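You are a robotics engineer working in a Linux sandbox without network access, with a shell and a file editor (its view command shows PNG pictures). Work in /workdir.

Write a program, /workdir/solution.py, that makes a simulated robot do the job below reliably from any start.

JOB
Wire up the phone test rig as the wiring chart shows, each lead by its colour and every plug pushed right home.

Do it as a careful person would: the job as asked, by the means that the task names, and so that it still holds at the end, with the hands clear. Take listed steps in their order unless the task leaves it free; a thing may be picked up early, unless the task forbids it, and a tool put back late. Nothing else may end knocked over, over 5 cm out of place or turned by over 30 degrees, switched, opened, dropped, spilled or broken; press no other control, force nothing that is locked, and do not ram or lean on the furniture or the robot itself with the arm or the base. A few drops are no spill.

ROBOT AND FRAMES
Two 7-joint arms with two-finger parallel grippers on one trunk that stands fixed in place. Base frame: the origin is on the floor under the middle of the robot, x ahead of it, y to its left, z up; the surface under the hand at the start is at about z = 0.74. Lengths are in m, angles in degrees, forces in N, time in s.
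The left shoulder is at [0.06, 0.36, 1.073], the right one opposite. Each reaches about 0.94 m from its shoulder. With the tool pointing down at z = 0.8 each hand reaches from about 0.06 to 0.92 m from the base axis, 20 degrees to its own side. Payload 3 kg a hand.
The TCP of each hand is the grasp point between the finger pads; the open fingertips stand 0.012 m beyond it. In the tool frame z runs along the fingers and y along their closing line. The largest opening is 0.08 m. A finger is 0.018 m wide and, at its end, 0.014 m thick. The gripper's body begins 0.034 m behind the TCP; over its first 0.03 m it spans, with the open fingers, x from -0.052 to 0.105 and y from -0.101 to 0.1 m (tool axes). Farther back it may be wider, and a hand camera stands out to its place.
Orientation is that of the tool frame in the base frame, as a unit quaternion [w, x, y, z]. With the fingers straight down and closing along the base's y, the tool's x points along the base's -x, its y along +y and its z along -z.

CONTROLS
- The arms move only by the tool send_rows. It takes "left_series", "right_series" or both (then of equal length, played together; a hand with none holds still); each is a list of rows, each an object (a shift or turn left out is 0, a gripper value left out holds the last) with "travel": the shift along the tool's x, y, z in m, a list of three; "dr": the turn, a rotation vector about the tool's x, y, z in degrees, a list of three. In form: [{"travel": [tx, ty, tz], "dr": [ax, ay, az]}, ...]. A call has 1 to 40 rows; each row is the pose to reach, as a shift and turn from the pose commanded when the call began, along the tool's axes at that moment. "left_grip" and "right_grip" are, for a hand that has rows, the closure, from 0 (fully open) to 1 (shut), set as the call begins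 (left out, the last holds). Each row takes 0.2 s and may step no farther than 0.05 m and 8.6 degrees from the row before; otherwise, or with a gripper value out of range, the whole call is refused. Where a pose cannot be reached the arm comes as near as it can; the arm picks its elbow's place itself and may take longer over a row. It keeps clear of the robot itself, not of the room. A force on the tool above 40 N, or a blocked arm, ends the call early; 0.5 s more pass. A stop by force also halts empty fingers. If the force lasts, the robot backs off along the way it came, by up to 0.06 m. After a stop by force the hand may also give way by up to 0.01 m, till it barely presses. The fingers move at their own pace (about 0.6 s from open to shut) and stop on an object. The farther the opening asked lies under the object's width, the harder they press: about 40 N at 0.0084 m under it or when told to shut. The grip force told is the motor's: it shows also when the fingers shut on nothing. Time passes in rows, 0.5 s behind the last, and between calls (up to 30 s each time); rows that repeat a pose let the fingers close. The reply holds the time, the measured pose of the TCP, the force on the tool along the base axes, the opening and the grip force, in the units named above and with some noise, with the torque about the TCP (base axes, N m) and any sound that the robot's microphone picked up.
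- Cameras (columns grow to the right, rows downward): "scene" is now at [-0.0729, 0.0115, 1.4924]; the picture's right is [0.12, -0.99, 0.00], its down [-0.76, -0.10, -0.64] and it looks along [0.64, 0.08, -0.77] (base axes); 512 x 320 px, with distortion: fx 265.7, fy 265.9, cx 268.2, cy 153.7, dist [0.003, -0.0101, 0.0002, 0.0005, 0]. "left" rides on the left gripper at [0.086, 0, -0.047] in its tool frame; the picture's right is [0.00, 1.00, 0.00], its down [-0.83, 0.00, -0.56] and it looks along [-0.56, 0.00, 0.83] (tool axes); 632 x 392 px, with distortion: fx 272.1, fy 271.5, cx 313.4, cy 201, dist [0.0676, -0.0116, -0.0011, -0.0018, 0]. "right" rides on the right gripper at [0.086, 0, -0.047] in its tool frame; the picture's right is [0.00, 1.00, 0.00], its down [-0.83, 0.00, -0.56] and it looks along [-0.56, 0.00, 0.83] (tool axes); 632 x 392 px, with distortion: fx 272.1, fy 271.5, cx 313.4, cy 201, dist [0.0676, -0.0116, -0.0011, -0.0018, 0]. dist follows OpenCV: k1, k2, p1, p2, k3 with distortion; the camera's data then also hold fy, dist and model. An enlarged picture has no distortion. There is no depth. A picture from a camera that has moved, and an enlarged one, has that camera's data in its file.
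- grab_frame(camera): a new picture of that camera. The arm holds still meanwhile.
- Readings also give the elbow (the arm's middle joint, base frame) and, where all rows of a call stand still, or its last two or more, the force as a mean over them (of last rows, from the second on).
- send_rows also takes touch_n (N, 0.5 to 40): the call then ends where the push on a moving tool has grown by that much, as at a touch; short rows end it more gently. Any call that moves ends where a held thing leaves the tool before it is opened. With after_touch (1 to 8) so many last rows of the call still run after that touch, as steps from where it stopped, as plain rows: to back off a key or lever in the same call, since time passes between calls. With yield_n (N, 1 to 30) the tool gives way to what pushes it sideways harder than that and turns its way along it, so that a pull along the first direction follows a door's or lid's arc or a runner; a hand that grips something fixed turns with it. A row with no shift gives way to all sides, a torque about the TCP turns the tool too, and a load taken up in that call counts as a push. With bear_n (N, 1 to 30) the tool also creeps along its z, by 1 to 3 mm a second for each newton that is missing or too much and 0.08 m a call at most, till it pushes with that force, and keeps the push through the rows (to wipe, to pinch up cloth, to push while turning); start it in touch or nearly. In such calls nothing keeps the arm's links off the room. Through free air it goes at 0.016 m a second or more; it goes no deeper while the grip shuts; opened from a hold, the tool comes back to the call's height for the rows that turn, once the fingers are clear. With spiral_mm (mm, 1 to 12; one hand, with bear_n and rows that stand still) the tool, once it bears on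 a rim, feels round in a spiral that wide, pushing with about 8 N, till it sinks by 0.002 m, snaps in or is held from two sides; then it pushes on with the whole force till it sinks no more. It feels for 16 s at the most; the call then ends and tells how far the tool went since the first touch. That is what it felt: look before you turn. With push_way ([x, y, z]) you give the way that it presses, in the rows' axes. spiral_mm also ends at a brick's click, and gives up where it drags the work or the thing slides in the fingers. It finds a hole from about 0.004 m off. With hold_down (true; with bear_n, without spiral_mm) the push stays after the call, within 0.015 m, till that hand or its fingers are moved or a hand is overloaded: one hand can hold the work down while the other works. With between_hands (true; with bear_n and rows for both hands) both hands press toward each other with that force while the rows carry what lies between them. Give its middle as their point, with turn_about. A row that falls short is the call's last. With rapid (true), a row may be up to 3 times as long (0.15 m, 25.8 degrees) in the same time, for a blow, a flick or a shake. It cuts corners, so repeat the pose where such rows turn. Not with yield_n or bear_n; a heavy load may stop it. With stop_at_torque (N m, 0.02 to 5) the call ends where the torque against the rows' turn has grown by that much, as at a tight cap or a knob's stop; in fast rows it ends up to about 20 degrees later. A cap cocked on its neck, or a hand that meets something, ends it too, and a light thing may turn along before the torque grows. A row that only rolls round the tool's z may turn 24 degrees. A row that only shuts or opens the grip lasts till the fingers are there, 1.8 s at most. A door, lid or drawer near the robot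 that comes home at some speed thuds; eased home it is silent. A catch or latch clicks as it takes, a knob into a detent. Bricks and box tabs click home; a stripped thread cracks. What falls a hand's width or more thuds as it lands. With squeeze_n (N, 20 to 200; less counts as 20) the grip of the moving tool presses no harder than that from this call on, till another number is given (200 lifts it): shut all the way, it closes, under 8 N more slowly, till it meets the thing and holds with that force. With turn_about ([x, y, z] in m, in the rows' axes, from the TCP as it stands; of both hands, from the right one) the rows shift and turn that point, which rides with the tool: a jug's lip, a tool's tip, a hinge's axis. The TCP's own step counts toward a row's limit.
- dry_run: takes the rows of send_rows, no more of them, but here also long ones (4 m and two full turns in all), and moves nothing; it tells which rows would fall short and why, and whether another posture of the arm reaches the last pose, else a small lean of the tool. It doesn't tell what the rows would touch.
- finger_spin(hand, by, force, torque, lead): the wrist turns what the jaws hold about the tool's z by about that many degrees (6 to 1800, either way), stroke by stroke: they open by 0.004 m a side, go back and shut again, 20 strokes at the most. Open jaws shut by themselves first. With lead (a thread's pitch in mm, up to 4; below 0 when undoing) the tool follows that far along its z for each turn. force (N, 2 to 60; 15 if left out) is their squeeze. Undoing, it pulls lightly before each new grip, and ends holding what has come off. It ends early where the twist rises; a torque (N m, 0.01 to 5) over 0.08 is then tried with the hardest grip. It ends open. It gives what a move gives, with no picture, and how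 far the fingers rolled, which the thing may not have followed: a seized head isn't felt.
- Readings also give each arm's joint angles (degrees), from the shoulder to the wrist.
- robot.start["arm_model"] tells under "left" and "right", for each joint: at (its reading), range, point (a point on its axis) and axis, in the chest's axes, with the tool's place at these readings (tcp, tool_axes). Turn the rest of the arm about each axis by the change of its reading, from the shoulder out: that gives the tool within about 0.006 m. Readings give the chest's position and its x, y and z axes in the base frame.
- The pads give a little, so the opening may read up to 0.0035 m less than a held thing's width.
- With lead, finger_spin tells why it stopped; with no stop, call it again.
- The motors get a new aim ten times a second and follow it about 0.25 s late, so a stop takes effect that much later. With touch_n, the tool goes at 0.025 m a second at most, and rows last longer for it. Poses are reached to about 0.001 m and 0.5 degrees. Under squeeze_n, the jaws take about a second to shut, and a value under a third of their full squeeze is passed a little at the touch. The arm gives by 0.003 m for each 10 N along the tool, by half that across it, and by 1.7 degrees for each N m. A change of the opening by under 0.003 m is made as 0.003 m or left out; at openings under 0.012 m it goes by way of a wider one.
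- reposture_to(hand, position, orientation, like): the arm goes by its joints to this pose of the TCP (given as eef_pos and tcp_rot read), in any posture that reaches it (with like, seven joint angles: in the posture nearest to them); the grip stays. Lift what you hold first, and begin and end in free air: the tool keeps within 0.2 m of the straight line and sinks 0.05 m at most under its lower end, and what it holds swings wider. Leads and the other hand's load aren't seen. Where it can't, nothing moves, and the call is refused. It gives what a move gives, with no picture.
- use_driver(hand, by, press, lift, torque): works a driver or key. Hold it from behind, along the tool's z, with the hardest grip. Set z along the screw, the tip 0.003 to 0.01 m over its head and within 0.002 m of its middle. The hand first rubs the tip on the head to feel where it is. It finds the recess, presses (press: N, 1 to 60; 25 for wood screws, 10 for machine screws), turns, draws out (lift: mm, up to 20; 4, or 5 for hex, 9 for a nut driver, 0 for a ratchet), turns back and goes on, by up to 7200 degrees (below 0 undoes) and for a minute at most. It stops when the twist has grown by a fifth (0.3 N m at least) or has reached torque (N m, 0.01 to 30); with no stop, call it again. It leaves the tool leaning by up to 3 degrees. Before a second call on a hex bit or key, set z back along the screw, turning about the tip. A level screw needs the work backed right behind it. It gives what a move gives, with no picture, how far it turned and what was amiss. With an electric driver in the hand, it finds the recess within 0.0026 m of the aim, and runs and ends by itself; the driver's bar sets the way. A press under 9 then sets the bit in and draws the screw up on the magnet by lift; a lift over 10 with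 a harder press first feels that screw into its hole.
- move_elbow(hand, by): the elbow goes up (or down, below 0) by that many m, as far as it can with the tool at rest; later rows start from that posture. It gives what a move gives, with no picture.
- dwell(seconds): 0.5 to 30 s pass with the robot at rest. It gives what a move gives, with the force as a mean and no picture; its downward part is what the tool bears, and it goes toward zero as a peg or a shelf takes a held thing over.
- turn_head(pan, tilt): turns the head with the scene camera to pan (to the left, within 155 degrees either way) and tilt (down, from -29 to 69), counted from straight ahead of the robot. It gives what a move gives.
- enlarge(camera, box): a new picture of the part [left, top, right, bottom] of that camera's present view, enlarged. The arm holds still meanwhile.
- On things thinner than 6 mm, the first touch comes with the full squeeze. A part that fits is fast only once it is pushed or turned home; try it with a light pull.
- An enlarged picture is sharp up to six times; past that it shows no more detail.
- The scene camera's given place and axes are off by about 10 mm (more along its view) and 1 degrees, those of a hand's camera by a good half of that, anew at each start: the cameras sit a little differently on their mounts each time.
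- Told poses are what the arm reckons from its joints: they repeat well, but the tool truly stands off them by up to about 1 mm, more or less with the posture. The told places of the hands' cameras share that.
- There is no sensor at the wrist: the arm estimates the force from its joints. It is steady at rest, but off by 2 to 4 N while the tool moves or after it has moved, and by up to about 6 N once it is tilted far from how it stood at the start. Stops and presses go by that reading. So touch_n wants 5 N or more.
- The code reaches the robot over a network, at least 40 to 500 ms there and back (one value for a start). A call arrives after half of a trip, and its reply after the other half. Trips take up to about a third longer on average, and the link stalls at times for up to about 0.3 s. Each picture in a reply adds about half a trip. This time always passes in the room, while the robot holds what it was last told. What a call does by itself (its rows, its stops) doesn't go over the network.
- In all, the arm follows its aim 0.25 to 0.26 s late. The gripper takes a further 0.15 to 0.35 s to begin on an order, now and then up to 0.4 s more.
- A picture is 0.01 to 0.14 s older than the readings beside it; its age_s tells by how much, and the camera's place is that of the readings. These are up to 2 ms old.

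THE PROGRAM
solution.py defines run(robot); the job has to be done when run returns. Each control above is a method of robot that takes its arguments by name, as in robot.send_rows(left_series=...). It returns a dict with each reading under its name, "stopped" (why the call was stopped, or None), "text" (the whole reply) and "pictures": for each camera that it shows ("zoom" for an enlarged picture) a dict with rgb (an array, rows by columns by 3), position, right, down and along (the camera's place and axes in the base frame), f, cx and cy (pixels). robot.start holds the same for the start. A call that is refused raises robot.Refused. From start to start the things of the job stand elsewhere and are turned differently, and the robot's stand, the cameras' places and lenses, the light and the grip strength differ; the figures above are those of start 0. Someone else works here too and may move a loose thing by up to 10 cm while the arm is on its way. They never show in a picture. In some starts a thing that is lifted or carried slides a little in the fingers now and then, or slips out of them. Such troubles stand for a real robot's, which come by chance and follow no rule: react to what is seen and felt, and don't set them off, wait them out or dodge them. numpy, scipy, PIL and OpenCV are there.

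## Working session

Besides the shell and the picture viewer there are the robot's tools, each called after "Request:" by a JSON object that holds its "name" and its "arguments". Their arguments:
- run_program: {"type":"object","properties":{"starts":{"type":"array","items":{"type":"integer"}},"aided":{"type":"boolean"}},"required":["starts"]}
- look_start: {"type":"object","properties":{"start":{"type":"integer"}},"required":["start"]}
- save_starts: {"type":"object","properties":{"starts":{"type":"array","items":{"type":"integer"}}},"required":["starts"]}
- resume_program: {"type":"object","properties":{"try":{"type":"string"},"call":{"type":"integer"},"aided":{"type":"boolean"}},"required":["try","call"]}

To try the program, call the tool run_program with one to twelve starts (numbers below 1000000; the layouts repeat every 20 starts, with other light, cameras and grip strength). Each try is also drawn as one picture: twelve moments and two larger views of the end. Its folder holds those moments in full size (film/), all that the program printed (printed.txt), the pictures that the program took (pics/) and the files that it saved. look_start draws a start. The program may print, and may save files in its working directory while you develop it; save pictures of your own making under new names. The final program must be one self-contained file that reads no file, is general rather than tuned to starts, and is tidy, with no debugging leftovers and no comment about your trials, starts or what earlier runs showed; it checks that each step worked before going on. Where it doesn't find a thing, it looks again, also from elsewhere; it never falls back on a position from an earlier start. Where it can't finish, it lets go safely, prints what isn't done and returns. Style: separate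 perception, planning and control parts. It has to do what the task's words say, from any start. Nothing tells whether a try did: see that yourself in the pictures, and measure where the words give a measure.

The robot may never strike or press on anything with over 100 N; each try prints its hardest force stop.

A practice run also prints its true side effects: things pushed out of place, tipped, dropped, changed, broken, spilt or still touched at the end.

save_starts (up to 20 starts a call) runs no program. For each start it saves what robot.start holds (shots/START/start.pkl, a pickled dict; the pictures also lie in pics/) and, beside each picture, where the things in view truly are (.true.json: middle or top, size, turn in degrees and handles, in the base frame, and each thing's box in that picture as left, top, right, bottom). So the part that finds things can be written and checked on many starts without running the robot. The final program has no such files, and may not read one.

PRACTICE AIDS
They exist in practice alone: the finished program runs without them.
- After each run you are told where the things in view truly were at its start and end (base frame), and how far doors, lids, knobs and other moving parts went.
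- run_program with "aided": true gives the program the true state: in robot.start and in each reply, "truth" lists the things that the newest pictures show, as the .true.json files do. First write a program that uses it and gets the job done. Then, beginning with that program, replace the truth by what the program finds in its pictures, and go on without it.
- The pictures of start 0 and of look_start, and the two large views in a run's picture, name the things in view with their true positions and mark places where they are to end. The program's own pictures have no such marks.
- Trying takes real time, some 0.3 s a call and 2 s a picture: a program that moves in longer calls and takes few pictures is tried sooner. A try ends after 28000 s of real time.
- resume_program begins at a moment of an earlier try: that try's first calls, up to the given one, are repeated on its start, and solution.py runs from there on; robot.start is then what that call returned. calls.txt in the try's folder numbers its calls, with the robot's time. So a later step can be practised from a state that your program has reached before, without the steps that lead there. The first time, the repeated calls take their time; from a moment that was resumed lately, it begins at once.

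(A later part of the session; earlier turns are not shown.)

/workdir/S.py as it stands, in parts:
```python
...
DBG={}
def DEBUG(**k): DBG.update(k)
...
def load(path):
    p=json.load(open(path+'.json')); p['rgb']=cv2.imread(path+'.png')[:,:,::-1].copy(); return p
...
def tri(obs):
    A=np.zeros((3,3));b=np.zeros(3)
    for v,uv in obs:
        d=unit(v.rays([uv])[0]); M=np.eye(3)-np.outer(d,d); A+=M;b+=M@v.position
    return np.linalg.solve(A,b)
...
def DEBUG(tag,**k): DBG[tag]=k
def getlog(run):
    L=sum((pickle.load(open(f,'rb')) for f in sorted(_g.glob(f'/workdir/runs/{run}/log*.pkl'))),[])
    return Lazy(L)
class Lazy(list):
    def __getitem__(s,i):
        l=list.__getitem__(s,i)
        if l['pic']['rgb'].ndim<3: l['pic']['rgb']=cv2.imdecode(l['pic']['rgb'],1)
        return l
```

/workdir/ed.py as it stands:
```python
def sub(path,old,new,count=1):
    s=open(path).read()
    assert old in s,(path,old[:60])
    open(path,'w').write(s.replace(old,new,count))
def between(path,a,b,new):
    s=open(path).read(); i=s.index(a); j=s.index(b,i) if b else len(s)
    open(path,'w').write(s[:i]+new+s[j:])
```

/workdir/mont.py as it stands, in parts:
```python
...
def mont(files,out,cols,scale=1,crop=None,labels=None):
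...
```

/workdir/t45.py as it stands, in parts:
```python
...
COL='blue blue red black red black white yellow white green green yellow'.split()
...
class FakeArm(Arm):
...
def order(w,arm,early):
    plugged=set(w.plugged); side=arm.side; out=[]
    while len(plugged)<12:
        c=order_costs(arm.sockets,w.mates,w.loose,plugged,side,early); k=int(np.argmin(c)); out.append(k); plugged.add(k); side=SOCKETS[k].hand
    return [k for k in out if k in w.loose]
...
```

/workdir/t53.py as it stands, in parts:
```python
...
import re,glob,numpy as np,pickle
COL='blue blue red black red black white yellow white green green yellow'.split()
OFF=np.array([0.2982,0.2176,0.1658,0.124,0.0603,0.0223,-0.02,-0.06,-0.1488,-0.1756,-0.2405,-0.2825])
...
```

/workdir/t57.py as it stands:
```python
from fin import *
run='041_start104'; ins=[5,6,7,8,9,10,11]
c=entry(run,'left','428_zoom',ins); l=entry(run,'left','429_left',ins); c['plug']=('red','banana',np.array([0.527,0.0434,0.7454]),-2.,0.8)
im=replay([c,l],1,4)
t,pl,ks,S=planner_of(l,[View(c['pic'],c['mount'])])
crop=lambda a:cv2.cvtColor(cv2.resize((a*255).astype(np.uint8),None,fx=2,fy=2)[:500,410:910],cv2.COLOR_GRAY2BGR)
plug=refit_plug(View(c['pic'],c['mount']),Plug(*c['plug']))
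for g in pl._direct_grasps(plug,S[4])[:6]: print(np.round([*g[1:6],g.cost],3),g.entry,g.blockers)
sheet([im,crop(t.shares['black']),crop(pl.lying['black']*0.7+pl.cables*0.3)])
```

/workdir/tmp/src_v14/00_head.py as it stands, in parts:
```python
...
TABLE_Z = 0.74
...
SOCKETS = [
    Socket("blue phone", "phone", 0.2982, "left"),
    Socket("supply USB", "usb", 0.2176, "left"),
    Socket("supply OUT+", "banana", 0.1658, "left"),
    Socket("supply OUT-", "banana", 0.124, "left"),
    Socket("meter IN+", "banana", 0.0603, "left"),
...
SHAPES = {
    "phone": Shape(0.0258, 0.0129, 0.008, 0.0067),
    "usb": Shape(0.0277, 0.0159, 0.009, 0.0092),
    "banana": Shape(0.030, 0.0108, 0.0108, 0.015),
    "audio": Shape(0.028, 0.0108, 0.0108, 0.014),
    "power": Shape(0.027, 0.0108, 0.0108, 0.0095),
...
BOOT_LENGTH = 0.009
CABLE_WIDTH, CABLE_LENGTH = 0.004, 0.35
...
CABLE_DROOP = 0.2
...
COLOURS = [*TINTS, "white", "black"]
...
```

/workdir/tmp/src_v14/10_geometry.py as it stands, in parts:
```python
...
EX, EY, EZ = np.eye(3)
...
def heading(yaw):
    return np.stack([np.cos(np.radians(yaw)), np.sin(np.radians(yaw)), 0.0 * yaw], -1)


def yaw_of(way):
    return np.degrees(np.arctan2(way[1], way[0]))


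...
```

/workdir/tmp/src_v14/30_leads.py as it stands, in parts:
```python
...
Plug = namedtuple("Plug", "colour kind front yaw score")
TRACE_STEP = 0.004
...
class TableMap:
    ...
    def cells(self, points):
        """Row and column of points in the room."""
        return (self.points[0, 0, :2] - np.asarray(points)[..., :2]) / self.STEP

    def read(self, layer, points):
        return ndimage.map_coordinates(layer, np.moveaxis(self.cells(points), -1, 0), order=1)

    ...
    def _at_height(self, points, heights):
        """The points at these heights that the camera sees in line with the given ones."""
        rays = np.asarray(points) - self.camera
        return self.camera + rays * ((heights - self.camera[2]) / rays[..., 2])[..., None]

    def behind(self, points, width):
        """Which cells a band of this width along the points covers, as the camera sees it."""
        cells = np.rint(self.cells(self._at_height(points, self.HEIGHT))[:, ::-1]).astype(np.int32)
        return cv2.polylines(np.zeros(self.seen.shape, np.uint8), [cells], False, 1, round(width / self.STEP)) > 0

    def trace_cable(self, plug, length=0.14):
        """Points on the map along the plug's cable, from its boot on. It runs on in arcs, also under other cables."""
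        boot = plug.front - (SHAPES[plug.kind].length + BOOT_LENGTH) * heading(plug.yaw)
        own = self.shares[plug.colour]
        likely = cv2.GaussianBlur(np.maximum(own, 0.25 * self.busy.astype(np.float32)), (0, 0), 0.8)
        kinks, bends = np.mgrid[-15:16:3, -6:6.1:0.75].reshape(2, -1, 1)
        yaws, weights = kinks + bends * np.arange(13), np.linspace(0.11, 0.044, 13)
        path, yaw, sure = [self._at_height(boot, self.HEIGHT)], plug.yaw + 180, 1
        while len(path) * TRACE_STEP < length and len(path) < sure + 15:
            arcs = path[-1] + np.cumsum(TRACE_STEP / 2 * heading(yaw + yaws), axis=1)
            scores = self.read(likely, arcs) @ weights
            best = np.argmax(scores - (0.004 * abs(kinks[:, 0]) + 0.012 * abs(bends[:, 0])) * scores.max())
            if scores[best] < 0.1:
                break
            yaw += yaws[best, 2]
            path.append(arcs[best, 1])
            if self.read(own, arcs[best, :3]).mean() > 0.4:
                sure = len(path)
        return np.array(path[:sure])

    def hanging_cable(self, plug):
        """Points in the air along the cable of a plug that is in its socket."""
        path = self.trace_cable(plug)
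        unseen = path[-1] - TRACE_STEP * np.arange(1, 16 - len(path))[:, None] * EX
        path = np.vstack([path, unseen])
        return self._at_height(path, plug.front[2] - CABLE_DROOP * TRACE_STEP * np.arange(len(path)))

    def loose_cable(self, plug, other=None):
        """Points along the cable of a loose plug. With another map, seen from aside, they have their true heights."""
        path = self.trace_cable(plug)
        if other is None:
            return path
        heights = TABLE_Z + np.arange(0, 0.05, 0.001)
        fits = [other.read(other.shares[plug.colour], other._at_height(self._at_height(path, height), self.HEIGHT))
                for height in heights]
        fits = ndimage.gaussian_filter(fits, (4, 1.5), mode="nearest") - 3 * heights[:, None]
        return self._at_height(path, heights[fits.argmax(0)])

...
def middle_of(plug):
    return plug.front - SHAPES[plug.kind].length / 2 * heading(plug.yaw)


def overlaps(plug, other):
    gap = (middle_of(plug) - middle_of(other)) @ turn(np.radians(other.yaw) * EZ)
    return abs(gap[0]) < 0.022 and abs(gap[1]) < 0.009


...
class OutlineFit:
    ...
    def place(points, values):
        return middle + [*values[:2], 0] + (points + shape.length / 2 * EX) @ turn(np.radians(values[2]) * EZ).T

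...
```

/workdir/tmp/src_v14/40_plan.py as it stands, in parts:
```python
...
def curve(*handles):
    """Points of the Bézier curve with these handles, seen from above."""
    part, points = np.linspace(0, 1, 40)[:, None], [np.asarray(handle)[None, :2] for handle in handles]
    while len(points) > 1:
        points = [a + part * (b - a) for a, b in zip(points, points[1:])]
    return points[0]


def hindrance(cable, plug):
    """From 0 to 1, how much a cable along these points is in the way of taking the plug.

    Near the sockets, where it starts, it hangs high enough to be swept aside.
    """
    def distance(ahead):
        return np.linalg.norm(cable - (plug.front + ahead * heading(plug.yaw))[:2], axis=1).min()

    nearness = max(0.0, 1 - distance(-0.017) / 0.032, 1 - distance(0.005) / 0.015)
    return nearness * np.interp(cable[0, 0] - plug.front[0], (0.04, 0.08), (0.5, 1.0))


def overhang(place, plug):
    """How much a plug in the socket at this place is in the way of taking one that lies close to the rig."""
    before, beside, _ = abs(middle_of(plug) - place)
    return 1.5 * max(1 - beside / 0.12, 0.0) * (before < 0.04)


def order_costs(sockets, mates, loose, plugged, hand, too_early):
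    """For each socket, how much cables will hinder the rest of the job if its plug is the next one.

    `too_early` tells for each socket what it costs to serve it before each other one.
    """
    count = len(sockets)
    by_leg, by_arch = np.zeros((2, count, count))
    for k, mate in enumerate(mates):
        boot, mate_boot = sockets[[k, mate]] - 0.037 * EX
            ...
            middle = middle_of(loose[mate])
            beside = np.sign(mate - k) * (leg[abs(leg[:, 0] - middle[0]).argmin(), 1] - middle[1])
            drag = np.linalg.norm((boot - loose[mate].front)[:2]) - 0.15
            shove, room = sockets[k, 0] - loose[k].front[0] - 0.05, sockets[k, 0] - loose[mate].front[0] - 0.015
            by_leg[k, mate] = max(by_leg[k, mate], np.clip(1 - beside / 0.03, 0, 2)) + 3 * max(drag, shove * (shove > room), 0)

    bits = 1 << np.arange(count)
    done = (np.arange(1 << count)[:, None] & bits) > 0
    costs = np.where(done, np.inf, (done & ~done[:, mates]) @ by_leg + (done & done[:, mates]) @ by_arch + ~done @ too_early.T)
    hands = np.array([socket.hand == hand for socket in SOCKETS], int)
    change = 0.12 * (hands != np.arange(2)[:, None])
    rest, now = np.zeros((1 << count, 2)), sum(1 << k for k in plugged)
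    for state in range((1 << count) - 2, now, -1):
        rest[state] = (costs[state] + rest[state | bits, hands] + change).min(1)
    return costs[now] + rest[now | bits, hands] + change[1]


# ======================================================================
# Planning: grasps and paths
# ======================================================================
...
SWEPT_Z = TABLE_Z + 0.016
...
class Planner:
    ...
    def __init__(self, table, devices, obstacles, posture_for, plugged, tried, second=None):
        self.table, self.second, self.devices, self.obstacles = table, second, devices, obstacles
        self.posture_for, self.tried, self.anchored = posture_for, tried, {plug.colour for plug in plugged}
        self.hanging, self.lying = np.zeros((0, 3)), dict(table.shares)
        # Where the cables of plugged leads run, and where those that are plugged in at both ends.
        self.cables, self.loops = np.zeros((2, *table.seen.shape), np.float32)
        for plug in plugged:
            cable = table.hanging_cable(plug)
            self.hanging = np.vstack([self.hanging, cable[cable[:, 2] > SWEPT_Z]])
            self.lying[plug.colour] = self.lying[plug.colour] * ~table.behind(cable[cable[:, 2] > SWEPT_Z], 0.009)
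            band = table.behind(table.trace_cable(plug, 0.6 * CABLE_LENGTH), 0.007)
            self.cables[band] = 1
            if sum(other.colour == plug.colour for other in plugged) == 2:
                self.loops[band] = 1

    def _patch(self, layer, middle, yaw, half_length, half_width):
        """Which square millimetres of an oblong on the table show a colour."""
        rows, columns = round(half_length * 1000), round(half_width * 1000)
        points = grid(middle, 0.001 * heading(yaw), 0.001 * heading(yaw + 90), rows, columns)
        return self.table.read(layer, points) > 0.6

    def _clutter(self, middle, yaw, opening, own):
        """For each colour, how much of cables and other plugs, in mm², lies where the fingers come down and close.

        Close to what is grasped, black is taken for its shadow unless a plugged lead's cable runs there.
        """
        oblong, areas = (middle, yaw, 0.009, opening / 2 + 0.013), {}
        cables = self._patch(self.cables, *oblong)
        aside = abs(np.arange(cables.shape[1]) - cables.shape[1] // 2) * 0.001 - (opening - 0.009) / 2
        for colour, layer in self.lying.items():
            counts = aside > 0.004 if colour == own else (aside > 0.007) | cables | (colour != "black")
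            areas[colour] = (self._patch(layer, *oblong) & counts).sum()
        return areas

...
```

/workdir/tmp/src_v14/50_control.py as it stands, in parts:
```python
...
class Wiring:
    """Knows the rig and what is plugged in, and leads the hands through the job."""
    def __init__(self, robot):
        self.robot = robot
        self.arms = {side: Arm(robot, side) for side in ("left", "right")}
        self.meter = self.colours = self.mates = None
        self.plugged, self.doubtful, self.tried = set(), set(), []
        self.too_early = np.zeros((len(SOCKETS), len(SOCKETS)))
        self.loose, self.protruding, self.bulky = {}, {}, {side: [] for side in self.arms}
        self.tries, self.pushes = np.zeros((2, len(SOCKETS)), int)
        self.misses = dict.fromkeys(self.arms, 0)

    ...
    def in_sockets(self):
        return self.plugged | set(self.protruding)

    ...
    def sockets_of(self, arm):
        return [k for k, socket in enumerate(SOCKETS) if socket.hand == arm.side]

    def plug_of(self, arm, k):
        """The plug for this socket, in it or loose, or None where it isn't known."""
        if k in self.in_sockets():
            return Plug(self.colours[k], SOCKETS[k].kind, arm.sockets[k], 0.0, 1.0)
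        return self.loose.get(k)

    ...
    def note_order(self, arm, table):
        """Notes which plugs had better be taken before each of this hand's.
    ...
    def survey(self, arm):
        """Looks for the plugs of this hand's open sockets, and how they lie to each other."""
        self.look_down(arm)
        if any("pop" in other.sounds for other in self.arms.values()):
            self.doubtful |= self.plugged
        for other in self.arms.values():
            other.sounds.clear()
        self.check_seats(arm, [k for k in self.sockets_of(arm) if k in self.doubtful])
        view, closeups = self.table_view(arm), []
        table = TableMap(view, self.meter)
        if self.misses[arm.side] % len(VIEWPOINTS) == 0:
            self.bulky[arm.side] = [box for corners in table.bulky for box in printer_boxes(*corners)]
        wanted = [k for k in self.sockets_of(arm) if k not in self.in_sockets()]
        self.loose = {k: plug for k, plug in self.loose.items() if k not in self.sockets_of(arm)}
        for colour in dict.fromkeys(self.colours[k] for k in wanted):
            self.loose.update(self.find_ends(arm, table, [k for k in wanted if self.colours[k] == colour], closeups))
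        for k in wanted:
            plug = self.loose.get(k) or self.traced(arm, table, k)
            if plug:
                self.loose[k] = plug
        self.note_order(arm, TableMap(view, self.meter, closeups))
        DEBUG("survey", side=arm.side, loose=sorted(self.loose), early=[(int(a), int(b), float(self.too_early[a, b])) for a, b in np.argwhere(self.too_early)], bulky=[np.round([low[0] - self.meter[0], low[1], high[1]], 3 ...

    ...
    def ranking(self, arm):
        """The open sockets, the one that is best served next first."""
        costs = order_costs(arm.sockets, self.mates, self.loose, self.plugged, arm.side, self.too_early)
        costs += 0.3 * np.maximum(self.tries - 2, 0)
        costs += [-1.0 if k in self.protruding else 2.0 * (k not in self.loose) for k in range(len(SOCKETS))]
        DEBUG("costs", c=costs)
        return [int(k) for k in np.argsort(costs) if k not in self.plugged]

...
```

View /workdir/tmp/a.png

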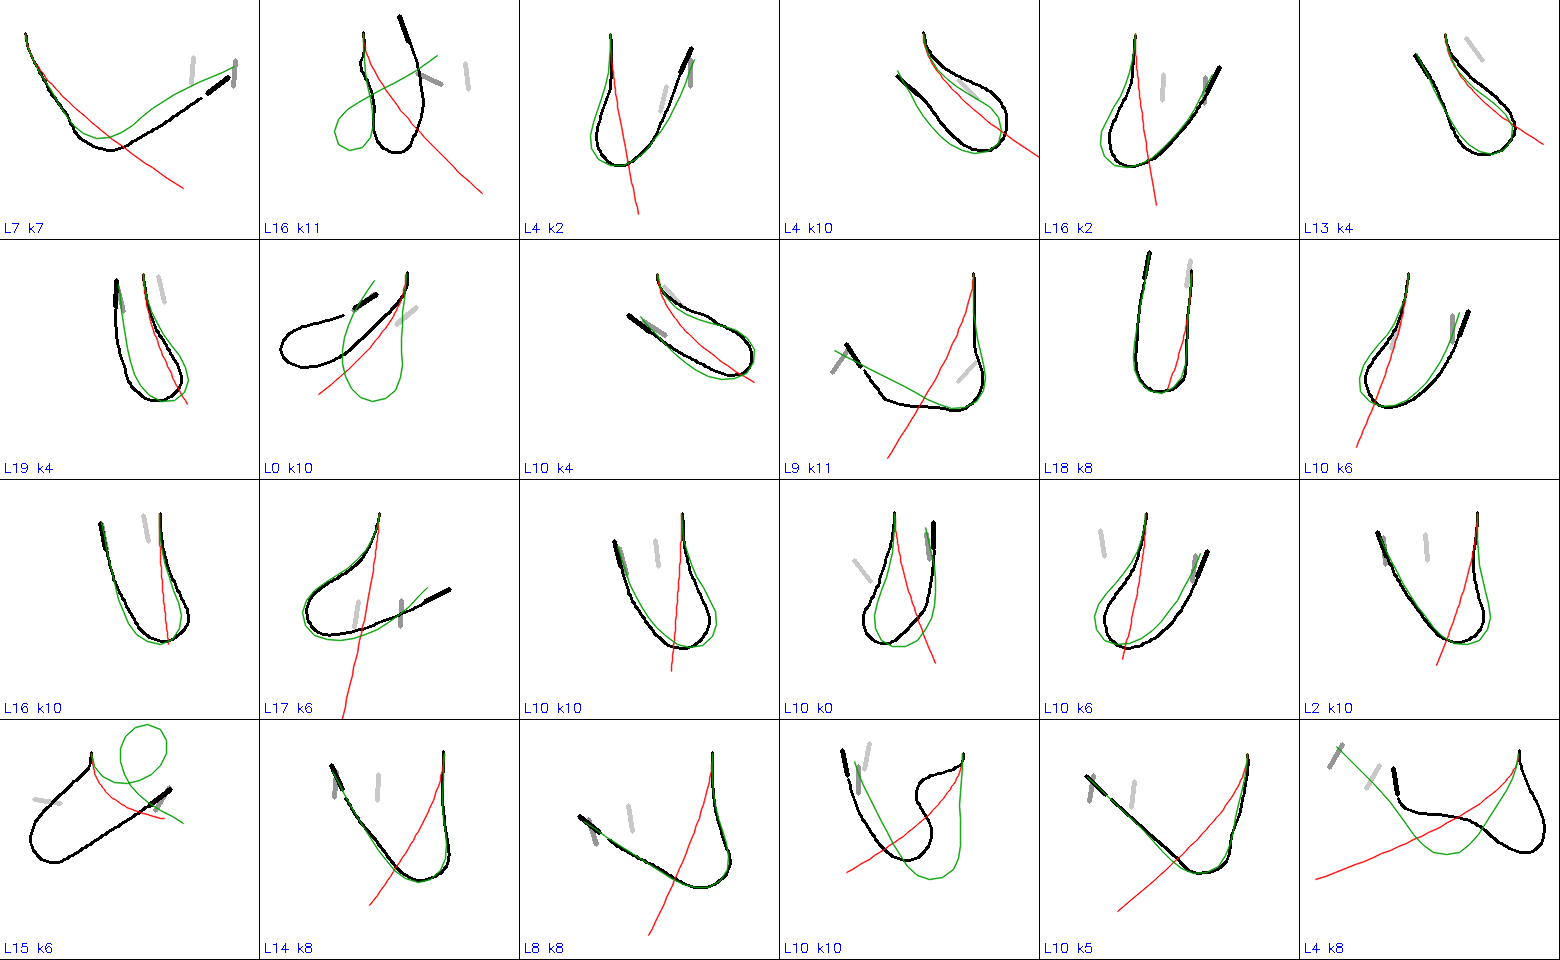

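```bash
cd /workdir && python3 - <<'E'
from ed import *
between('src/40_plan.py','def hindrance(','def hindrance(','')
sub('src/40_plan.py','def hindrance(','''class LeadModel:
    """A loose lead as a chain of links that springs back to a hairpin and rubs on the table.

    Its points, from one plug's boot to the other plug's front, are complex numbers x + iy.
    """

    LINK, COUNT, STIFFNESS = 0.0175, 22, 2.3

    def __init__(self, plug, mate):
        self.plug, self.along = plug, self.LINK * np.arange(self.COUNT)
        bend = np.exp(-((self.along - CABLE_LENGTH / 2) / 0.06) ** 2)
        side = np.sign(np.cross(boot_of(mate) - boot_of(plug), heading(plug.yaw) + heading(mate.yaw))[2])
        self.bends = side * np.radians(260) * bend / bend.sum()
        self.angles = np.radians(plug.yaw + 180) + np.cumsum(self.bends)
        behind_mate = mate.front - self.along[::-1, None] * heading(mate.yaw)
        self.points = self._relax(plug, behind_mate @ [1, 1j, 0], 20.0 * (self.along >= self.along[-3]), 8)

    def _relax(self, plug, former, friction, rounds):
        """Where the points come to rest with the plug there, while friction holds them to their former places."""
        bending = np.eye(self.COUNT) - np.eye(self.COUNT, k=-1)
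        springs = self.STIFFNESS * bending.T * np.r_[2, np.ones(self.COUNT - 2), 10]
        boot = boot_of(plug) @ [1, 1j, 0]
        for _ in range(rounds):
            links = self.LINK * np.exp(1j * self.angles)
            slips, moves = boot + np.cumsum(links) - former, np.tri(self.COUNT) * 1j * links
            drags = moves.conj().T * friction / np.maximum(abs(slips), 0.0015)
            strains = np.diff(self.angles, prepend=np.radians(plug.yaw + 180)) - self.bends
            self.angles -= np.linalg.solve((drags @ moves).real + springs @ bending, (drags @ slips).real + springs @ strains)
        return boot + np.cumsum(self.LINK * np.exp(1j * self.angles))

    def carry_to(self, place):
        """How the lead lies, seen from above, once the plug has been lifted to the socket at this place."""
        friction = np.r_[np.minimum(self.along[:-2] / 0.3, 1) ** 2, 5, 5]
        for left in np.linspace(1, 0, 9)[1:]:
            plug = self.plug._replace(front=place + left * (self.plug.front - place), yaw=left * self.plug.yaw)
            self.points = self._relax(plug, self.points, friction, 4)
        return np.vstack([boot_of(plug)[:2], np.c_[self.points.real, self.points.imag]])


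def hindrance(''')
sub('src/30_leads.py','def overlaps(','''def boot_of(plug):
    """Where the cable leaves the plug."""
    return plug.front - (SHAPES[plug.kind].length + BOOT_LENGTH) * heading(plug.yaw)


def overlaps(''')
sub('src/30_leads.py',"        boot = plug.front - (SHAPES[plug.kind].length + BOOT_LENGTH) * heading(plug.yaw)\n        own","        own")
sub('src/30_leads.py',"[self._at_height(boot, self.HEIGHT)]","[self._at_height(boot_of(plug), self.HEIGHT)]")
E
cat > t63.py <<'E'
# first states of all layouts (replayed with the present perception), for order experiments
from S import *
import types,glob
exec(open('t45.py').read().split('def order(')[0].split('from S import *')[1])
runs={}
for f in sorted(glob.glob('runs/0[1234]*/log0.pkl')):
    r=f.split('/')[1]
    if int(r[:3]) in (18,19,20,26,37,38,40): runs.setdefault(int(r.split('start')[1])%20,[]).append(r)
out=[]
for lay in sorted(runs):
  for run in runs[lay][-2:]:
    L=getlog(run); w=Wiring(types.SimpleNamespace(start=st)); w.arms={s:FakeArm(w.robot,s) for s in w.arms}; w.colours=COL
    w.mates=[next(n for n,o in enumerate(COL) if o==c and n!=k) for k,c in enumerate(COL)]; w.look_down=lambda *a:None
    T=[list.__getitem__(L,i)['tag'] for i in range(len(L))]+['']
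    for n in [i for i in range(len(L)) if T[i]=='table_view' and T[i+1]=='find_ends'][:2]:
        l=L[n]; arm=w.arms[l['cam']]; arm.l=l; arm.sockets=l['sockets']; w.meter=arm.sockets.mean(0)-np.mean([s.offset for s in SOCKETS])*EY
        i=n+1; arm.close=[]
        while T[i]=='find_ends': arm.close.append(L[i]); i+=1
        w.survey(arm)
    out.append(dict(run=run,lay=lay,loose={k:tuple(p) for k,p in w.loose.items()},sockets=arm.sockets,early=w.too_early)); print(run,len(w.loose),end='; ',flush=True)
pickle.dump(out,open('tmp/firsts.pkl','wb'))
E
time python3 t63.py
```

```text
020_start20 12; 037_start60 12; 019_start21 12; 026_start61 12; 020_start22 12; 038_start82 12; 018_start3 12; 019_start23 12; 038_start84 12; 040_start44 12; 019_start25 12; 019_start26 12; 038_start67 12; 040_start7 12; 020_start28 12; 037_start68 12; 018_start9 12; 020_start29 12; 040_start30 12; 040_start70 12; 019_start31 12; 038_start92 12; 040_start12 12; 026_start73 12; 037_start73 12; 018_start14 12; 020_start34 12; 038_start75 12; 040_start15 12; 020_start36 12; 038_start96 12; 019_start37 12; 038_start98 12; 040_start18 12; 018_start19 12; 020_start39 12; 
real	8m6.856s
user	8m6.893s
sys	0m12.113s
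```

```bash
cd /workdir && python3 - <<'E'
from ed import *
between('src/40_plan.py','        if k not in loose:\n            continue','\n    bits = 1 <<','''        if k not in loose or mate not in loose:
            continue
        cable = LeadModel(loose[k], loose[mate]).carry_to(sockets[k])
        for n, other in loose.items():
            by_leg[k, n] = hindrance(cable[:9] if n == mate else cable, other) + overhang(sockets[k], other)

        # One end must neither be carried across the other, which twists the lead, nor move it far or to the rig.
        leg, middle = cable[:9], middle_of(loose[mate])
        beside = np.sign(mate - k) * (leg[abs(leg[:, 0] - middle[0]).argmin(), 1] - middle[1])
        drag = np.linalg.norm((boot - loose[mate].front)[:2]) - 0.15
        shove, room = sockets[k, 0] - loose[k].front[0] - 0.05, sockets[k, 0] - loose[mate].front[0] - 0.015
        by_leg[k, mate] = max(by_leg[k, mate], np.clip(1 - beside / 0.03, 0, 2)) + 3 * max(drag, shove * (shove > room), 0)
    DEBUG("matrices", leg=by_leg, arch=by_arch)
''')
E
cat > t64.py <<'E'
from S import *
src=open('tmp/src_v14/40_plan.py').read(); exec(src[src.index('def order_costs'):src.index('# Planning: grasps')].replace('order_costs','old_costs'))
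COL='blue blue red black red black white yellow white green green yellow'.split()
mates=[next(n for n,o in enumerate(COL) if o==c and n!=k) for k,c in enumerate(COL)]
def order(f,d,loose):
    plugged=set(); side='left'; out=[]
    while len(plugged)<12:
        c=f(d['sockets'],mates,loose,plugged,side,d['early']); k=int(np.argmin(c)); out.append(k); plugged.add(k); side=SOCKETS[k].hand
    return out
def tell(o,d):
    M=DBG['matrices']; s=[]; tot=0
    for i,n in enumerate(o):
        h=[(k,(M['arch'] if mates[k] in o[:i] else M['leg'])[k,n],'a' if mates[k] in o[:i] else 'm' if mates[k]==n else 'l') for k in o[:i]]+[(k,d['early'][n,k],'e') for k in o[i+1:]]
        tot+=sum(v for _,v,_ in h); h=[f'{t}{k}:{v:.1f}' for k,v,t in h if v>0.15]; s.append(f'{n}'+(f"({','.join(h)})" if h else ''))
    return f'{tot:.2f} '+' '.join(s)
last=None
for d in pickle.load(open('tmp/firsts.pkl','rb')):
    loose={k:Plug(*p) for k,p in d['loose'].items()}; a,b=order(old_costs,d,loose),order(order_costs,d,loose)
    if (d['lay'],a,b)==last: continue
    last=(d['lay'],a,b); print(d['lay'],'old',tell(a,d))
    if a!=b: print(d['lay'],'new',tell(b,d))
E
OMP_NUM_THREADS=1 python3 t64.py
```

```text
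0 old 1.78 4 5 2 3(m5:0.2) 1 0 8 7(e9:0.4) 9(l8:0.4) 6 11(m7:0.2,l9:0.3,e10:0.2) 10
0 new 1.55 4 5 2 3(m5:0.2) 1 0 8 11(e9:0.2,e10:0.2) 7(e9:0.4) 9(l8:0.4) 6 10
0 old 1.79 4 5 2 3(m5:0.2) 1 0 8 7(e9:0.4) 9(l8:0.4) 6 11(m7:0.2,l9:0.3,e10:0.2) 10
0 new 1.57 4 5 2 3(m5:0.2) 1 0 6 8 11(e9:0.2,e10:0.2) 7(e9:0.4) 9(a6:0.2,a8:0.2) 10
1 old 0.78 1 5 2 4(l5:0.5) 3 0 6 8 11 7 10 9
1 new 0.65 5 3 1 0 2 4(a5:0.2,a3:0.2) 8 11 7 10 9 6
1 old 0.78 1 5 2 4(l5:0.5) 3 0 8 11 7 10 6 9
1 new 0.66 5 3 1 0 2 4(a5:0.2,a3:0.2) 8 11 7 10 9 6
2 old 1.48 7 11(m7:0.3) 10 9 8 6 4 5(l4:0.2) 2 3(m5:0.2,a2:0.8) 0 1
2 new 1.47 6 7 11(m7:0.3) 10 9 8 4 5(l4:0.2) 2 3(m5:0.2,a2:0.8) 0 1
3 old 1.01 0 2 4 5(a2:0.2,a4:0.2) 3 1 10 9(e6:0.2,e8:0.2) 6 8 11 7
3 new 1.01 0 2 4 5(a2:0.2,a4:0.2) 3 1 9(e6:0.2,e8:0.2) 6 8 10 11 7
4 old 1.86 11(e10:0.2,e9:0.2) 7 10(a11:0.5) 9 8 6(m8:0.3) 4 5 3(m5:0.2) 1 0 2(a5:0.2,a3:0.2)
4 new 1.46 11(e10:0.2,e9:0.2) 7 10(a11:0.5) 9 8 6(m8:0.3) 4 5 2 3(m5:0.2) 1 0
5 old 1.20 0 1 4 5 3(a0:0.2,a1:0.2) 2 6 10 8 11 7(l10:0.3) 9
5 new 0.69 0 1 4 5 2 3(a0:0.2,a1:0.2) 6 8 11 7 10 9
6 old 0.29 1 0 4 5 2 3 6 10 9 8 11 7
6 new 0.20 1 0 4 5 2 3 6 9 8 10 11 7
7 old 0.78 5 1 2 3 0 4 6 10 9 8 7 11(m7:0.4)
7 new 0.78 5 1 2 4 3 0 6 10 9 8 7 11(m7:0.4)
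7 old 0.78 5 2 3 1 0 4 6 10 9 8 7 11(m7:0.4)
7 new 0.78 5 1 2 3 0 4 6 10 9 8 7 11(m7:0.4)
8 old 1.44 1 2 4 5 7 11(m7:0.4) 10 9(m10:0.2) 8 6(l5:0.5) 3 0
8 new 0.82 2 4 6 7 11(m7:0.4) 10 9(m10:0.2) 8 5 3 1 0
8 old 1.51 1 2 4 5 10 9(m10:0.2) 7 8 6(l5:0.5) 11(m7:0.4) 3 0
8 new 0.84 2 4 6 10 9(m10:0.2) 7 8 11(m7:0.4) 5 3 1 0
9 old 2.35 5 2(l5:0.2) 3(m5:0.2) 1 0 4 7(e10:0.2,e9:0.2) 10(l7:0.2) 9 8(l7:0.9) 6 11(m7:0.2)
9 new 1.35 5 2(l5:0.2) 3(m5:0.2) 1 0 4 6 7(e10:0.2,e9:0.2) 10(l7:0.2) 9 11(m7:0.2) 8
10 old 0.79 9 8 6 10 7 11(m7:0.3) 4 5 3(m5:0.2) 1 0 2
10 new 0.66 0 6 9 8 10 11 7(m11:0.3) 4 5 2 3(m5:0.2) 1
10 old 0.79 9 8 6 10 7 11(m7:0.3) 4 5 3(m5:0.2) 1 0 2
10 new 0.65 0 6 9 8 10 7 11(m7:0.3) 4 5 2 3(m5:0.2) 1
11 old 1.83 0 2 4 5(a2:0.2,a4:0.2,e3:0.4) 3 1 6 10 9 8 11 7(a10:0.4,a9:0.4)
11 new 1.38 0 4 5(e2:0.2,e3:0.4) 2 3 1 6 10 8 11 7(l10:0.3,e9:0.2) 9
12 old 1.48 0 4 5(l4:0.7,e2:0.2) 3 1 2 6 10 9 8 7 11(m7:0.4)
12 new 0.86 0 2 4 5 3 1 6 10 9 8 7 11(m7:0.4)
13 old 2.10 10 9 8 6(m8:0.2) 11 7(a10:0.4,a9:0.4) 2 4 5(a2:0.2,a4:0.2,e3:0.4) 3(m5:0.2) 1 0
13 new 1.59 6 9 7 8 10(l7:0.3) 11(m7:0.3) 2 4 5(a2:0.2,a4:0.2,e3:0.4) 3(m5:0.2) 1 0
14 old 0.97 4 5 2 8 11 7(e10:0.2,e9:0.2) 10 6 9 3(m5:0.2) 1 0
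14 new 0.95 4 5 2 8 11 7(e10:0.2,e9:0.2) 10 9 6 0 3(m5:0.2) 1
14 old 1.03 4 5 2 3(m5:0.2) 1 0 8 11 7(e10:0.2,e9:0.2) 10(l8:0.2) 6 9
14 new 1.00 0 4 5 2 3(m5:0.2) 1 8 11 7(e10:0.2,e9:0.2) 10(l8:0.2) 9 6
15 old 0.43 4 5 2 3 1 0 6 9 8(e10:0.2) 11 7 10
15 new 0.42 4 5 2 3 1 0 6 9 7 10 8 11(m7:0.2)
16 old 0.27 4 5 2 3(m5:0.2) 1 0 6 9 8 10 11 7
17 old 0.27 4 5 2 3(m5:0.2) 1 0 6 8 9 10 11 7
18 old 2.52 0 4 5 3 1 2(m4:0.2) 10(e6:0.2,e8:0.2) 6 8(l10:0.3) 9(m10:0.2,a6:0.4,a8:0.4) 11 7
18 new 2.43 0 5 3 1 2 4 10(e6:0.2,e8:0.2) 6 8(l10:0.3) 11 7(l10:0.2) 9(m10:0.2,a6:0.4,a8:0.4)
18 old 2.44 4 10(e6:0.2,e8:0.2) 6 8(l10:0.3) 9(m10:0.2,a6:0.4,a8:0.4) 11 7 0 5 2(m4:0.2) 3 1
18 new 2.35 10(e6:0.2,e8:0.2) 6 8(l10:0.3) 11 7(l10:0.2) 9(m10:0.2,a6:0.4,a8:0.4) 0 5 2 3 1 4
19 old 1.23 1 0 4 5 2 3 6 11(e10:0.2,e9:0.2) 10(l11:0.4) 9 8 7
```

```bash
cd /workdir && python3 - <<'E'
from ed import *
between('src/40_plan.py','def order_costs(','\n    bits = 1 <<','''def upset(place, plug, mate, mate_side, cable):
    """What it costs to carry one end of a lead across the other, which twists it, or to move that far or to the rig."""
    leg, middle = cable[:9], middle_of(mate)
    beside = mate_side * (middle[1] - leg[abs(leg[:, 0] - middle[0]).argmin(), 1])
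    drag = np.linalg.norm(leg[0] - mate.front[:2]) - 0.15
    shove, room = place[0] - plug.front[0] - 0.05, place[0] - mate.front[0] - 0.015
    crowding = max(hindrance(leg, mate) + overhang(place, mate), np.clip(1 - beside / 0.03, 0, 2))
    return crowding + 3 * max(drag, shove * (shove > room), 0)


def order_costs(sockets, mates, loose, plugged, cables, hand, too_early):
    """For each socket, how much cables will hinder the rest of the job if its plug is the next one.

    `cables` are those that were seen to come from a socket. `too_early` tells for each socket what it costs to serve
    it before each other one.
    """
    count = len(sockets)
    by_leg, by_arch = np.zeros((2, count, count))
    for k, mate in enumerate(mates):
        boot, mate_boot = sockets[[k, mate]] - 0.037 * EX
        bow = (0.235 - 0.4 * abs(boot[1] - mate_boot[1])) * EX
        arch, both_loose = curve(boot, boot - bow, mate_boot - bow, mate_boot), k in loose and mate in loose
        cable = LeadModel(loose[k], loose[mate]).carry_to(sockets[k]) if both_loose else cables.get(k, arch)
        for n, other in loose.items():
            by_arch[k, n] = hindrance(arch, other) / 2 + overhang(sockets[k], other)
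            by_leg[k, n] = hindrance(cable, other) + overhang(sockets[k], other)
        if both_loose:
            by_leg[k, mate] = upset(sockets[k], loose[k], loose[mate], np.sign(k - mate), cable)
    DEBUG("matrices", leg=by_leg, arch=by_arch)
''')
between('src/30_leads.py','    def hanging_cable(','    def loose_cable(','''    def plugged_cable(self, plug):
        """Points along the cable of a plug that is in its socket, through the air and on along the table."""
        path = self.trace_cable(plug, 0.6 * CABLE_LENGTH)
        unseen = path[-1] - TRACE_STEP * np.arange(1, 16 - len(path))[:, None] * EX
        path = np.vstack([path, unseen])
        return self._at_height(path, np.maximum(plug.front[2] - CABLE_DROOP * TRACE_STEP * np.arange(len(path)), self.HEIGHT))

''')
sub('src/40_plan.py','cable = table.hanging_cable(plug)','cable = table.plugged_cable(plug)')
sub('src/40_plan.py','band = table.behind(table.trace_cable(plug, 0.6 * CABLE_LENGTH), 0.007)','band = table.behind(cable, 0.007)')
sub('src/40_plan.py','''        Close to what is grasped, black is taken for its shadow unless a plugged lead's cable runs there.
''','''        A plugged lead's cable counts threefold between the fingers, as it can't come along. But for that, black close
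        to what is grasped is taken for its shadow.
''')
sub('src/40_plan.py','''            areas[colour] = (self._patch(layer, *oblong) & counts).sum()
''','''            cells = self._patch(layer, *oblong) & counts
            areas[colour] = cells.sum() + 2 * (cells & cables & (aside < 0.004)).sum()
''')
sub('src/50_control.py','self.loose, self.protruding, self.bulky = {}, {}, {side','self.loose, self.cables, self.protruding, self.bulky = {}, {}, {}, {side')
sub('src/50_control.py','self.loose, self.plugged, arm.side, self.too_early)','self.loose, self.plugged, self.cables, arm.side, self.too_early)')
sub('src/50_control.py','''        self.note_order(arm, TableMap''','''        for k in self.in_sockets() & set(self.sockets_of(arm)):
            self.cables[k] = table.plugged_cable(self.plug_of(arm, k))[:, :2]
        self.note_order(arm, TableMap''')
sub('t64.py',"c=f(d['sockets'],mates,loose,plugged,side,d['early'])","c=f(d['sockets'],mates,loose,plugged,*([{}] if f is order_costs else []),side,d['early'])")
sub('t64.py',".replace('order_costs','old_costs')",".replace('order_costs','old_costs').replace('    bits = 1','    DEBUG(\"old\",leg=by_leg)\\n    bits = 1')")
sub('t64.py',"    last=(d['lay'],a,b); print(d['lay'],'old',tell(a,d))\n    if a!=b: print(d['lay'],'new',tell(b,d))","    last=(d['lay'],a,b); O,N=DBG['old']['leg'],DBG['matrices']['leg']; print(d['lay'],*b,[f'{k}:{O[k,m]:.1f}>{N[k,m]:.1f}'+'*'*(b.index(k)<b.index(m)) for k,m in enumerate(mates) if abs(O[k,m]-N[k,m])>0.3])")
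E
OMP_NUM_THREADS=1 python3 t64.py
```

```text
0 4 5 2 3 1 0 8 11 7 9 6 10 []
0 4 5 2 3 1 0 6 8 11 7 9 10 []
1 5 3 1 0 2 4 8 11 7 10 9 6 []
1 5 3 1 0 2 4 8 11 7 10 9 6 []
2 6 7 11 10 9 8 4 5 2 3 0 1 []
3 0 2 4 5 3 1 9 6 8 10 11 7 ['3:0.8>0.4', '11:0.4>0.0*']
4 11 7 10 9 8 6 4 5 2 3 1 0 []
5 0 1 4 5 2 3 6 8 11 7 10 9 []
6 1 0 4 5 2 3 6 9 8 10 11 7 ['3:1.0>0.6', '9:0.9>0.0*']
7 5 1 2 4 3 0 6 10 9 8 7 11 []
7 5 1 2 3 0 4 6 10 9 8 7 11 []
8 2 4 6 7 11 10 9 8 5 3 1 0 ['6:0.4>0.0*']
8 2 4 6 10 9 7 8 11 5 3 1 0 ['6:0.4>0.0*']
9 5 2 3 1 0 4 6 7 10 9 11 8 []
10 0 6 9 8 10 11 7 4 5 2 3 1 []
10 0 6 9 8 10 7 11 4 5 2 3 1 []
11 0 4 5 2 3 1 6 10 8 11 7 9 []
12 0 2 4 5 3 1 6 10 9 8 7 11 ['3:0.6>0.2']
13 6 9 7 8 10 11 2 4 5 3 1 0 ['6:0.4>0.0*', '9:0.4>0.0*']
14 4 5 2 8 11 7 10 9 6 0 3 1 []
14 0 4 5 2 3 1 8 11 7 10 9 6 []
15 4 5 2 3 1 0 6 9 7 10 8 11 []
16 4 5 2 3 1 0 6 9 8 10 11 7 []
17 4 5 2 3 1 0 6 8 9 10 11 7 []
18 0 5 3 1 2 4 10 6 8 11 7 9 []
18 10 6 8 11 7 9 0 5 2 3 1 4 []
19 1 0 4 5 2 3 6 11 10 9 8 7 ['3:0.9>0.4']
```

```bash
cd /workdir && python3 - <<'E'
from ed import *
between('src/40_plan.py','        # Where the cables of plugged leads run','    def _patch(','''        # Where the cable of each plugged lead runs, and where those that are plugged in at both ends.
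        *bands, self.loops = np.zeros((len(COLOURS) + 1, *table.seen.shape), np.float32)
        self.bands = dict(zip(COLOURS, bands))
        for plug in plugged:
            cable = table.plugged_cable(plug)
            self.hanging = np.vstack([self.hanging, cable[cable[:, 2] > SWEPT_Z]])
            self.lying[plug.colour] = self.lying[plug.colour] * ~table.behind(cable[cable[:, 2] > SWEPT_Z], 0.009)
            band = table.behind(cable, 0.007)
            self.bands[plug.colour][band] = 1
            if sum(other.colour == plug.colour for other in plugged) == 2:
                self.loops[band] = 1

''')
between('src/40_plan.py','        cables = self._patch(self.cables, *oblong)','        return areas','''        for colour, layer in self.lying.items():
            cells, fixed = self._patch(layer, *oblong), self._patch(self.bands[colour], *oblong)
            aside = abs(np.arange(cells.shape[1]) - cells.shape[1] // 2) * 0.001 - (opening - 0.009) / 2
            cells &= aside > 0.004 if colour == own else (aside > 0.007) | fixed | (colour != "black")
            areas[colour] = cells.sum() + 2 * (cells & fixed & (aside < 0.004)).sum()
''')
E
python3 t57.py | head -1; cat > t65.py <<'E'
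from S import *
import sys
COL='blue blue red black red black white yellow white green green yellow'.split()
BGR=dict(blue=(255,100,0),red=(0,0,255),black=(0,0,0),white=(255,255,255),yellow=(0,220,255),green=(0,160,0))
mates=[next(n for n,o in enumerate(COL) if o==c and n!=k) for k,c in enumerate(COL)]
F={d['lay']:d for d in pickle.load(open('tmp/firsts.pkl','rb'))}; ims=[]
for a in sys.argv[1:]:
    lay,k=map(int,a.split(':')); d=F[lay]; S=d['sockets']; loose={j:Plug(*p) for j,p in d['loose'].items()}
    im=np.full((330,400,3),150,np.uint8); px=lambda p:np.rint(np.c_[200-(np.atleast_2d(p)[:,1]-S[k,1])*1000,5+(S[k,0]-np.atleast_2d(p)[:,0])*1000]).astype(np.int32)
    for j,p in loose.items():
        cv2.polylines(im,[px([p.front,boot_of(p)])],False,BGR[COL[j]],6); cv2.circle(im,tuple(px(S[j])[0]),4,BGR[COL[j]],-1)
        if j<mates[j]: q=LeadModel(p,loose[mates[j]]).points; cv2.polylines(im,[px(np.c_[q.real,q.imag])],False,BGR[COL[j]],1)
    cv2.polylines(im,[px(LeadModel(loose[k],loose[mates[k]]).carry_to(S[k]))],False,(255,0,255),2); ims.append(im)
mont(ims,'tmp/a.png',3,labels=sys.argv[1:])
E
python3 t65.py 3:11 6:9 8:6 13:6 13:9 10:6
```

```text
1 4 q0.73 (array([-5.044,  0.   ,  0.087,  0.004,  0.013, 70.   ]), None, set(), array([ 0.4238, -0.0449,  0.7542])) 2.3Traceback (most recent call last):
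  File "/workdir/t57.py", line 9, in <module>
    sheet([im,crop(t.shares['black']),crop(pl.lying['black']*0.7+pl.cables*0.3)])
                                                                 ^^^^^^^^^
AttributeError: 'Planner' object has no attribute 'cables'. Did you mean: 'table'?
```

View /workdir/tmp/a.png

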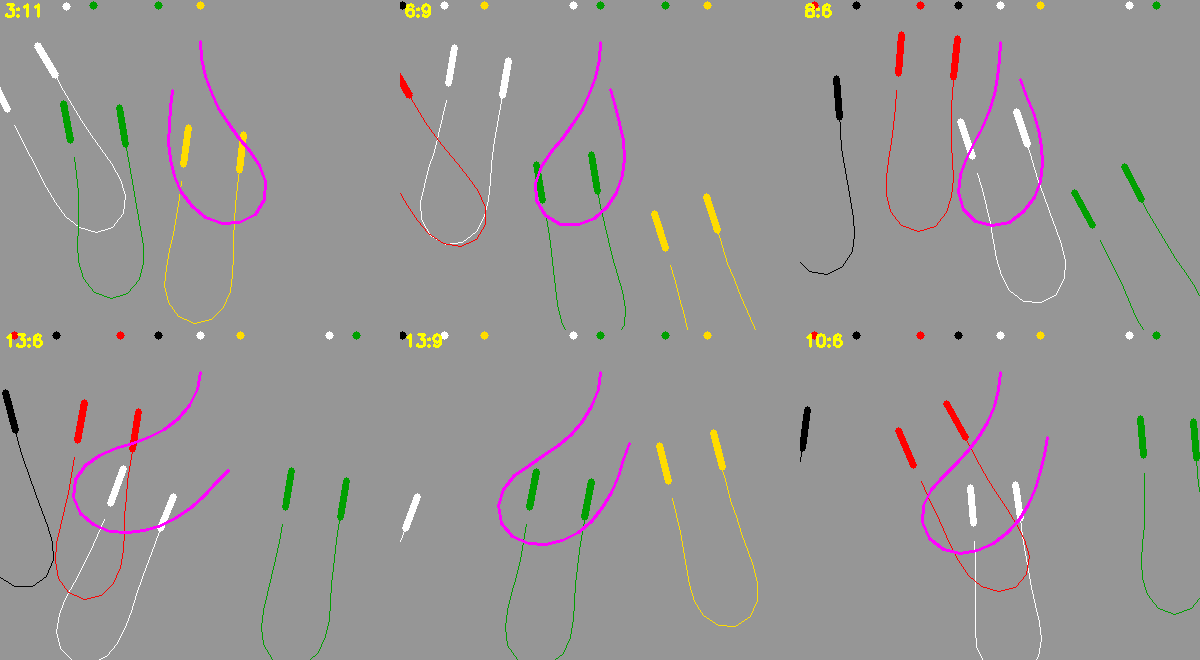

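```bash
cd /workdir && python3 - <<'E'
from ed import *
between('src/40_plan.py','    leg, middle = cable[:9], middle_of(mate)','def order_costs(','''    leg, moved = cable[:9], mate._replace(front=np.r_[cable[-1], TABLE_Z], yaw=yaw_of(cable[-1] - cable[-3]))
    beside = mate_side * (moved.front[1] - leg[abs(leg[:, 0] - moved.front[0]).argmin(), 1])
    crowding = max(hindrance(leg, moved) + overhang(place, mate), np.clip(1 - beside / 0.03, 0, 2))
    drag = np.linalg.norm(leg[0] - mate.front[:2]) - 0.15
    shove, room = place[0] - plug.front[0] - 0.05, place[0] - mate.front[0] - 0.015
    return crowding + 3 * max(drag, shove * (shove > room), np.linalg.norm(moved.front - mate.front))


''')
sub('src/40_plan.py','''    costs = np.where(done, np.inf, (done & ~done[:, mates]) @ by_leg + (done & done[:, mates]) @ by_arch + ~done @ too_early.T)
''','''    hindered = (done & ~done[:, mates]) @ by_leg + (done & done[:, mates]) @ by_arch
    jostled = 0.2 * ~done[:, mates] * (~done @ by_leg.T)
    costs = np.where(done, np.inf, hindered + jostled + ~done @ too_early.T)
''')
sub('t64.py',"print(d['lay'],*b,","print(d['lay'],tell(b,d),")
E
OMP_NUM_THREADS=1 python3 t64.py; python3 tidy.py
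```

```text
0 1.65 4 5 2 3(m5:0.2) 1 0 6 11(e10:0.2,e9:0.2) 8 7(e9:0.4) 10 9(a6:0.2,a8:0.2) []
0 1.66 4 5 2 3(m5:0.2) 1 0 6 8 11(e10:0.2,e9:0.2) 7(e9:0.4) 10 9(a6:0.2,a8:0.2) []
1 0.81 5 3 1 0 2 4(a5:0.2,a3:0.2) 8 11 7 10 9 6 ['4:0.5>0.8']
1 0.85 5 3 1 0 2 4(a5:0.2,a3:0.2) 11 7 10 9 8 6 ['4:0.5>0.8']
2 1.66 7 11(m7:0.3) 10 9 8 6 4 5(l4:0.2) 2 3(m5:0.2,a2:0.8) 1 0 []
2 1.63 7 11(m7:0.3) 10 9 8 6 5 3(m5:0.2) 2(a5:0.4,a3:0.4) 1 0 4 []
3 1.28 2 4 5(a2:0.2,a4:0.2) 3 1 0 9(e6:0.2,e8:0.2) 6 8 10 11 7 []
3 1.26 2 4 5(a2:0.2,a4:0.2) 3 1 0 9(e6:0.2,e8:0.2) 6 11 8 10 7 []
4 1.59 11(e10:0.2,e9:0.2) 10(l11:0.5) 7 9 8 6(m8:0.3) 4 5 2 3(m5:0.2) 1 0 ['3:1.5>2.1']
4 1.59 11(e10:0.2,e9:0.2) 7 10(a11:0.5) 9 8 6(m8:0.3) 4 5 2 3(m5:0.2) 1 0 ['3:1.5>2.1']
5 1.01 0 1 4 5 2 3(a0:0.2,a1:0.2) 6 8 11 7 10 9 []
6 0.35 1 0 4 5 2 3 11 10 9 8 6 7 ['3:1.0>1.3', '9:0.9>0.5']
7 0.90 5 1 2 4 3 0 10 9 8 6 7 11(m7:0.4) ['9:1.1>1.4']
7 0.90 5 1 2 3 0 4 10 8 7 9 6 11(m7:0.4) ['9:1.1>1.4']
8 1.00 2 10 9(m10:0.2) 7 8 6 11(m7:0.4) 4 5 3 1 0 ['3:1.4>1.9']
8 0.99 2 4 10 9(m10:0.2) 7 8 6 11(m7:0.4) 5 3 1 0 ['3:1.4>1.9']
9 1.84 5 2(l5:0.2) 3(m5:0.2) 1 0 4 11(e10:0.2,e9:0.2) 7(e10:0.2,e9:0.2) 10(a7:0.2) 9 8 6 []
10 0.94 6 10 9 8(m6:0.2) 7 11(m7:0.3) 4 5 2 3(m5:0.2) 1 0 []
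11 1.66 4 5(e2:0.2,e3:0.4) 2 3 1 0 10 8 6 11 7(l10:0.3,e9:0.2) 9 []
12 0.94 2 4 5 3 1 0 10 9 8 6 7 11(m7:0.4) ['4:0.1>0.4']
12 0.93 2 4 5 3 1 0 10 9 8 7 6 11(m7:0.4) ['4:0.0>0.4']
13 2.10 6 9 11 7 10(m9:0.2,a11:0.3,a7:0.3) 8(m6:0.2) 4 2 5(a4:0.2,a2:0.2,e3:0.4) 3(m5:0.2) 1 0 []
13 2.07 6 9 8(m6:0.2) 11 7 10(m9:0.2,a11:0.3,a7:0.3) 4 2 5(a4:0.2,a2:0.2,e3:0.4) 3(m5:0.2) 1 0 []
14 1.12 4 5 2 8 11 7(e10:0.2,e9:0.2) 10 9 6 3(m5:0.2) 1 0 ['9:1.2>1.5']
14 1.17 4 5 2 3(m5:0.2) 1 0 8 11 7(e10:0.2,e9:0.2) 10(l8:0.2) 9 6 ['9:1.2>1.6']
15 0.57 4 5 2 3 1 0 6 9 8(e10:0.2) 11 7 10 []
15 0.60 5 2 3 1 0 4 6 9 8(e10:0.2) 11 7 10 []
16 0.63 5 2 4 3(m5:0.2) 1 0 6 11 7(m11:0.2) 10 9 8 ['0:1.3>1.6']
17 0.58 5 2 3(m5:0.2) 1 0 4 6 8 9 11 10 7 []
18 2.55 5 3 1 0 2 4 10(e6:0.2,e8:0.2) 6 8(l10:0.3) 11 7(l10:0.2) 9(m10:0.2,a6:0.4,a8:0.4) ['3:1.6>2.1', '4:0.2>0.5']
18 2.46 10(e6:0.2,e8:0.2) 6 8(l10:0.3) 11 7(l10:0.2) 9(m10:0.2,a6:0.4,a8:0.4) 5 2 3 1 0 4 ['3:1.6>2.1', '4:0.2>0.5']
19 1.29 1 0 4 5 2 3 11(e10:0.2,e9:0.2) 10(l11:0.4) 9 8 6 7 []
19 1.59 1 0 4 5 2 3 6 11(e10:0.2,e9:0.2,e8:0.2) 10(l11:0.4) 9 8 7 []
attrs set()
default never overridden outline count
max line 128 lines>130: 0 >120: 30
```

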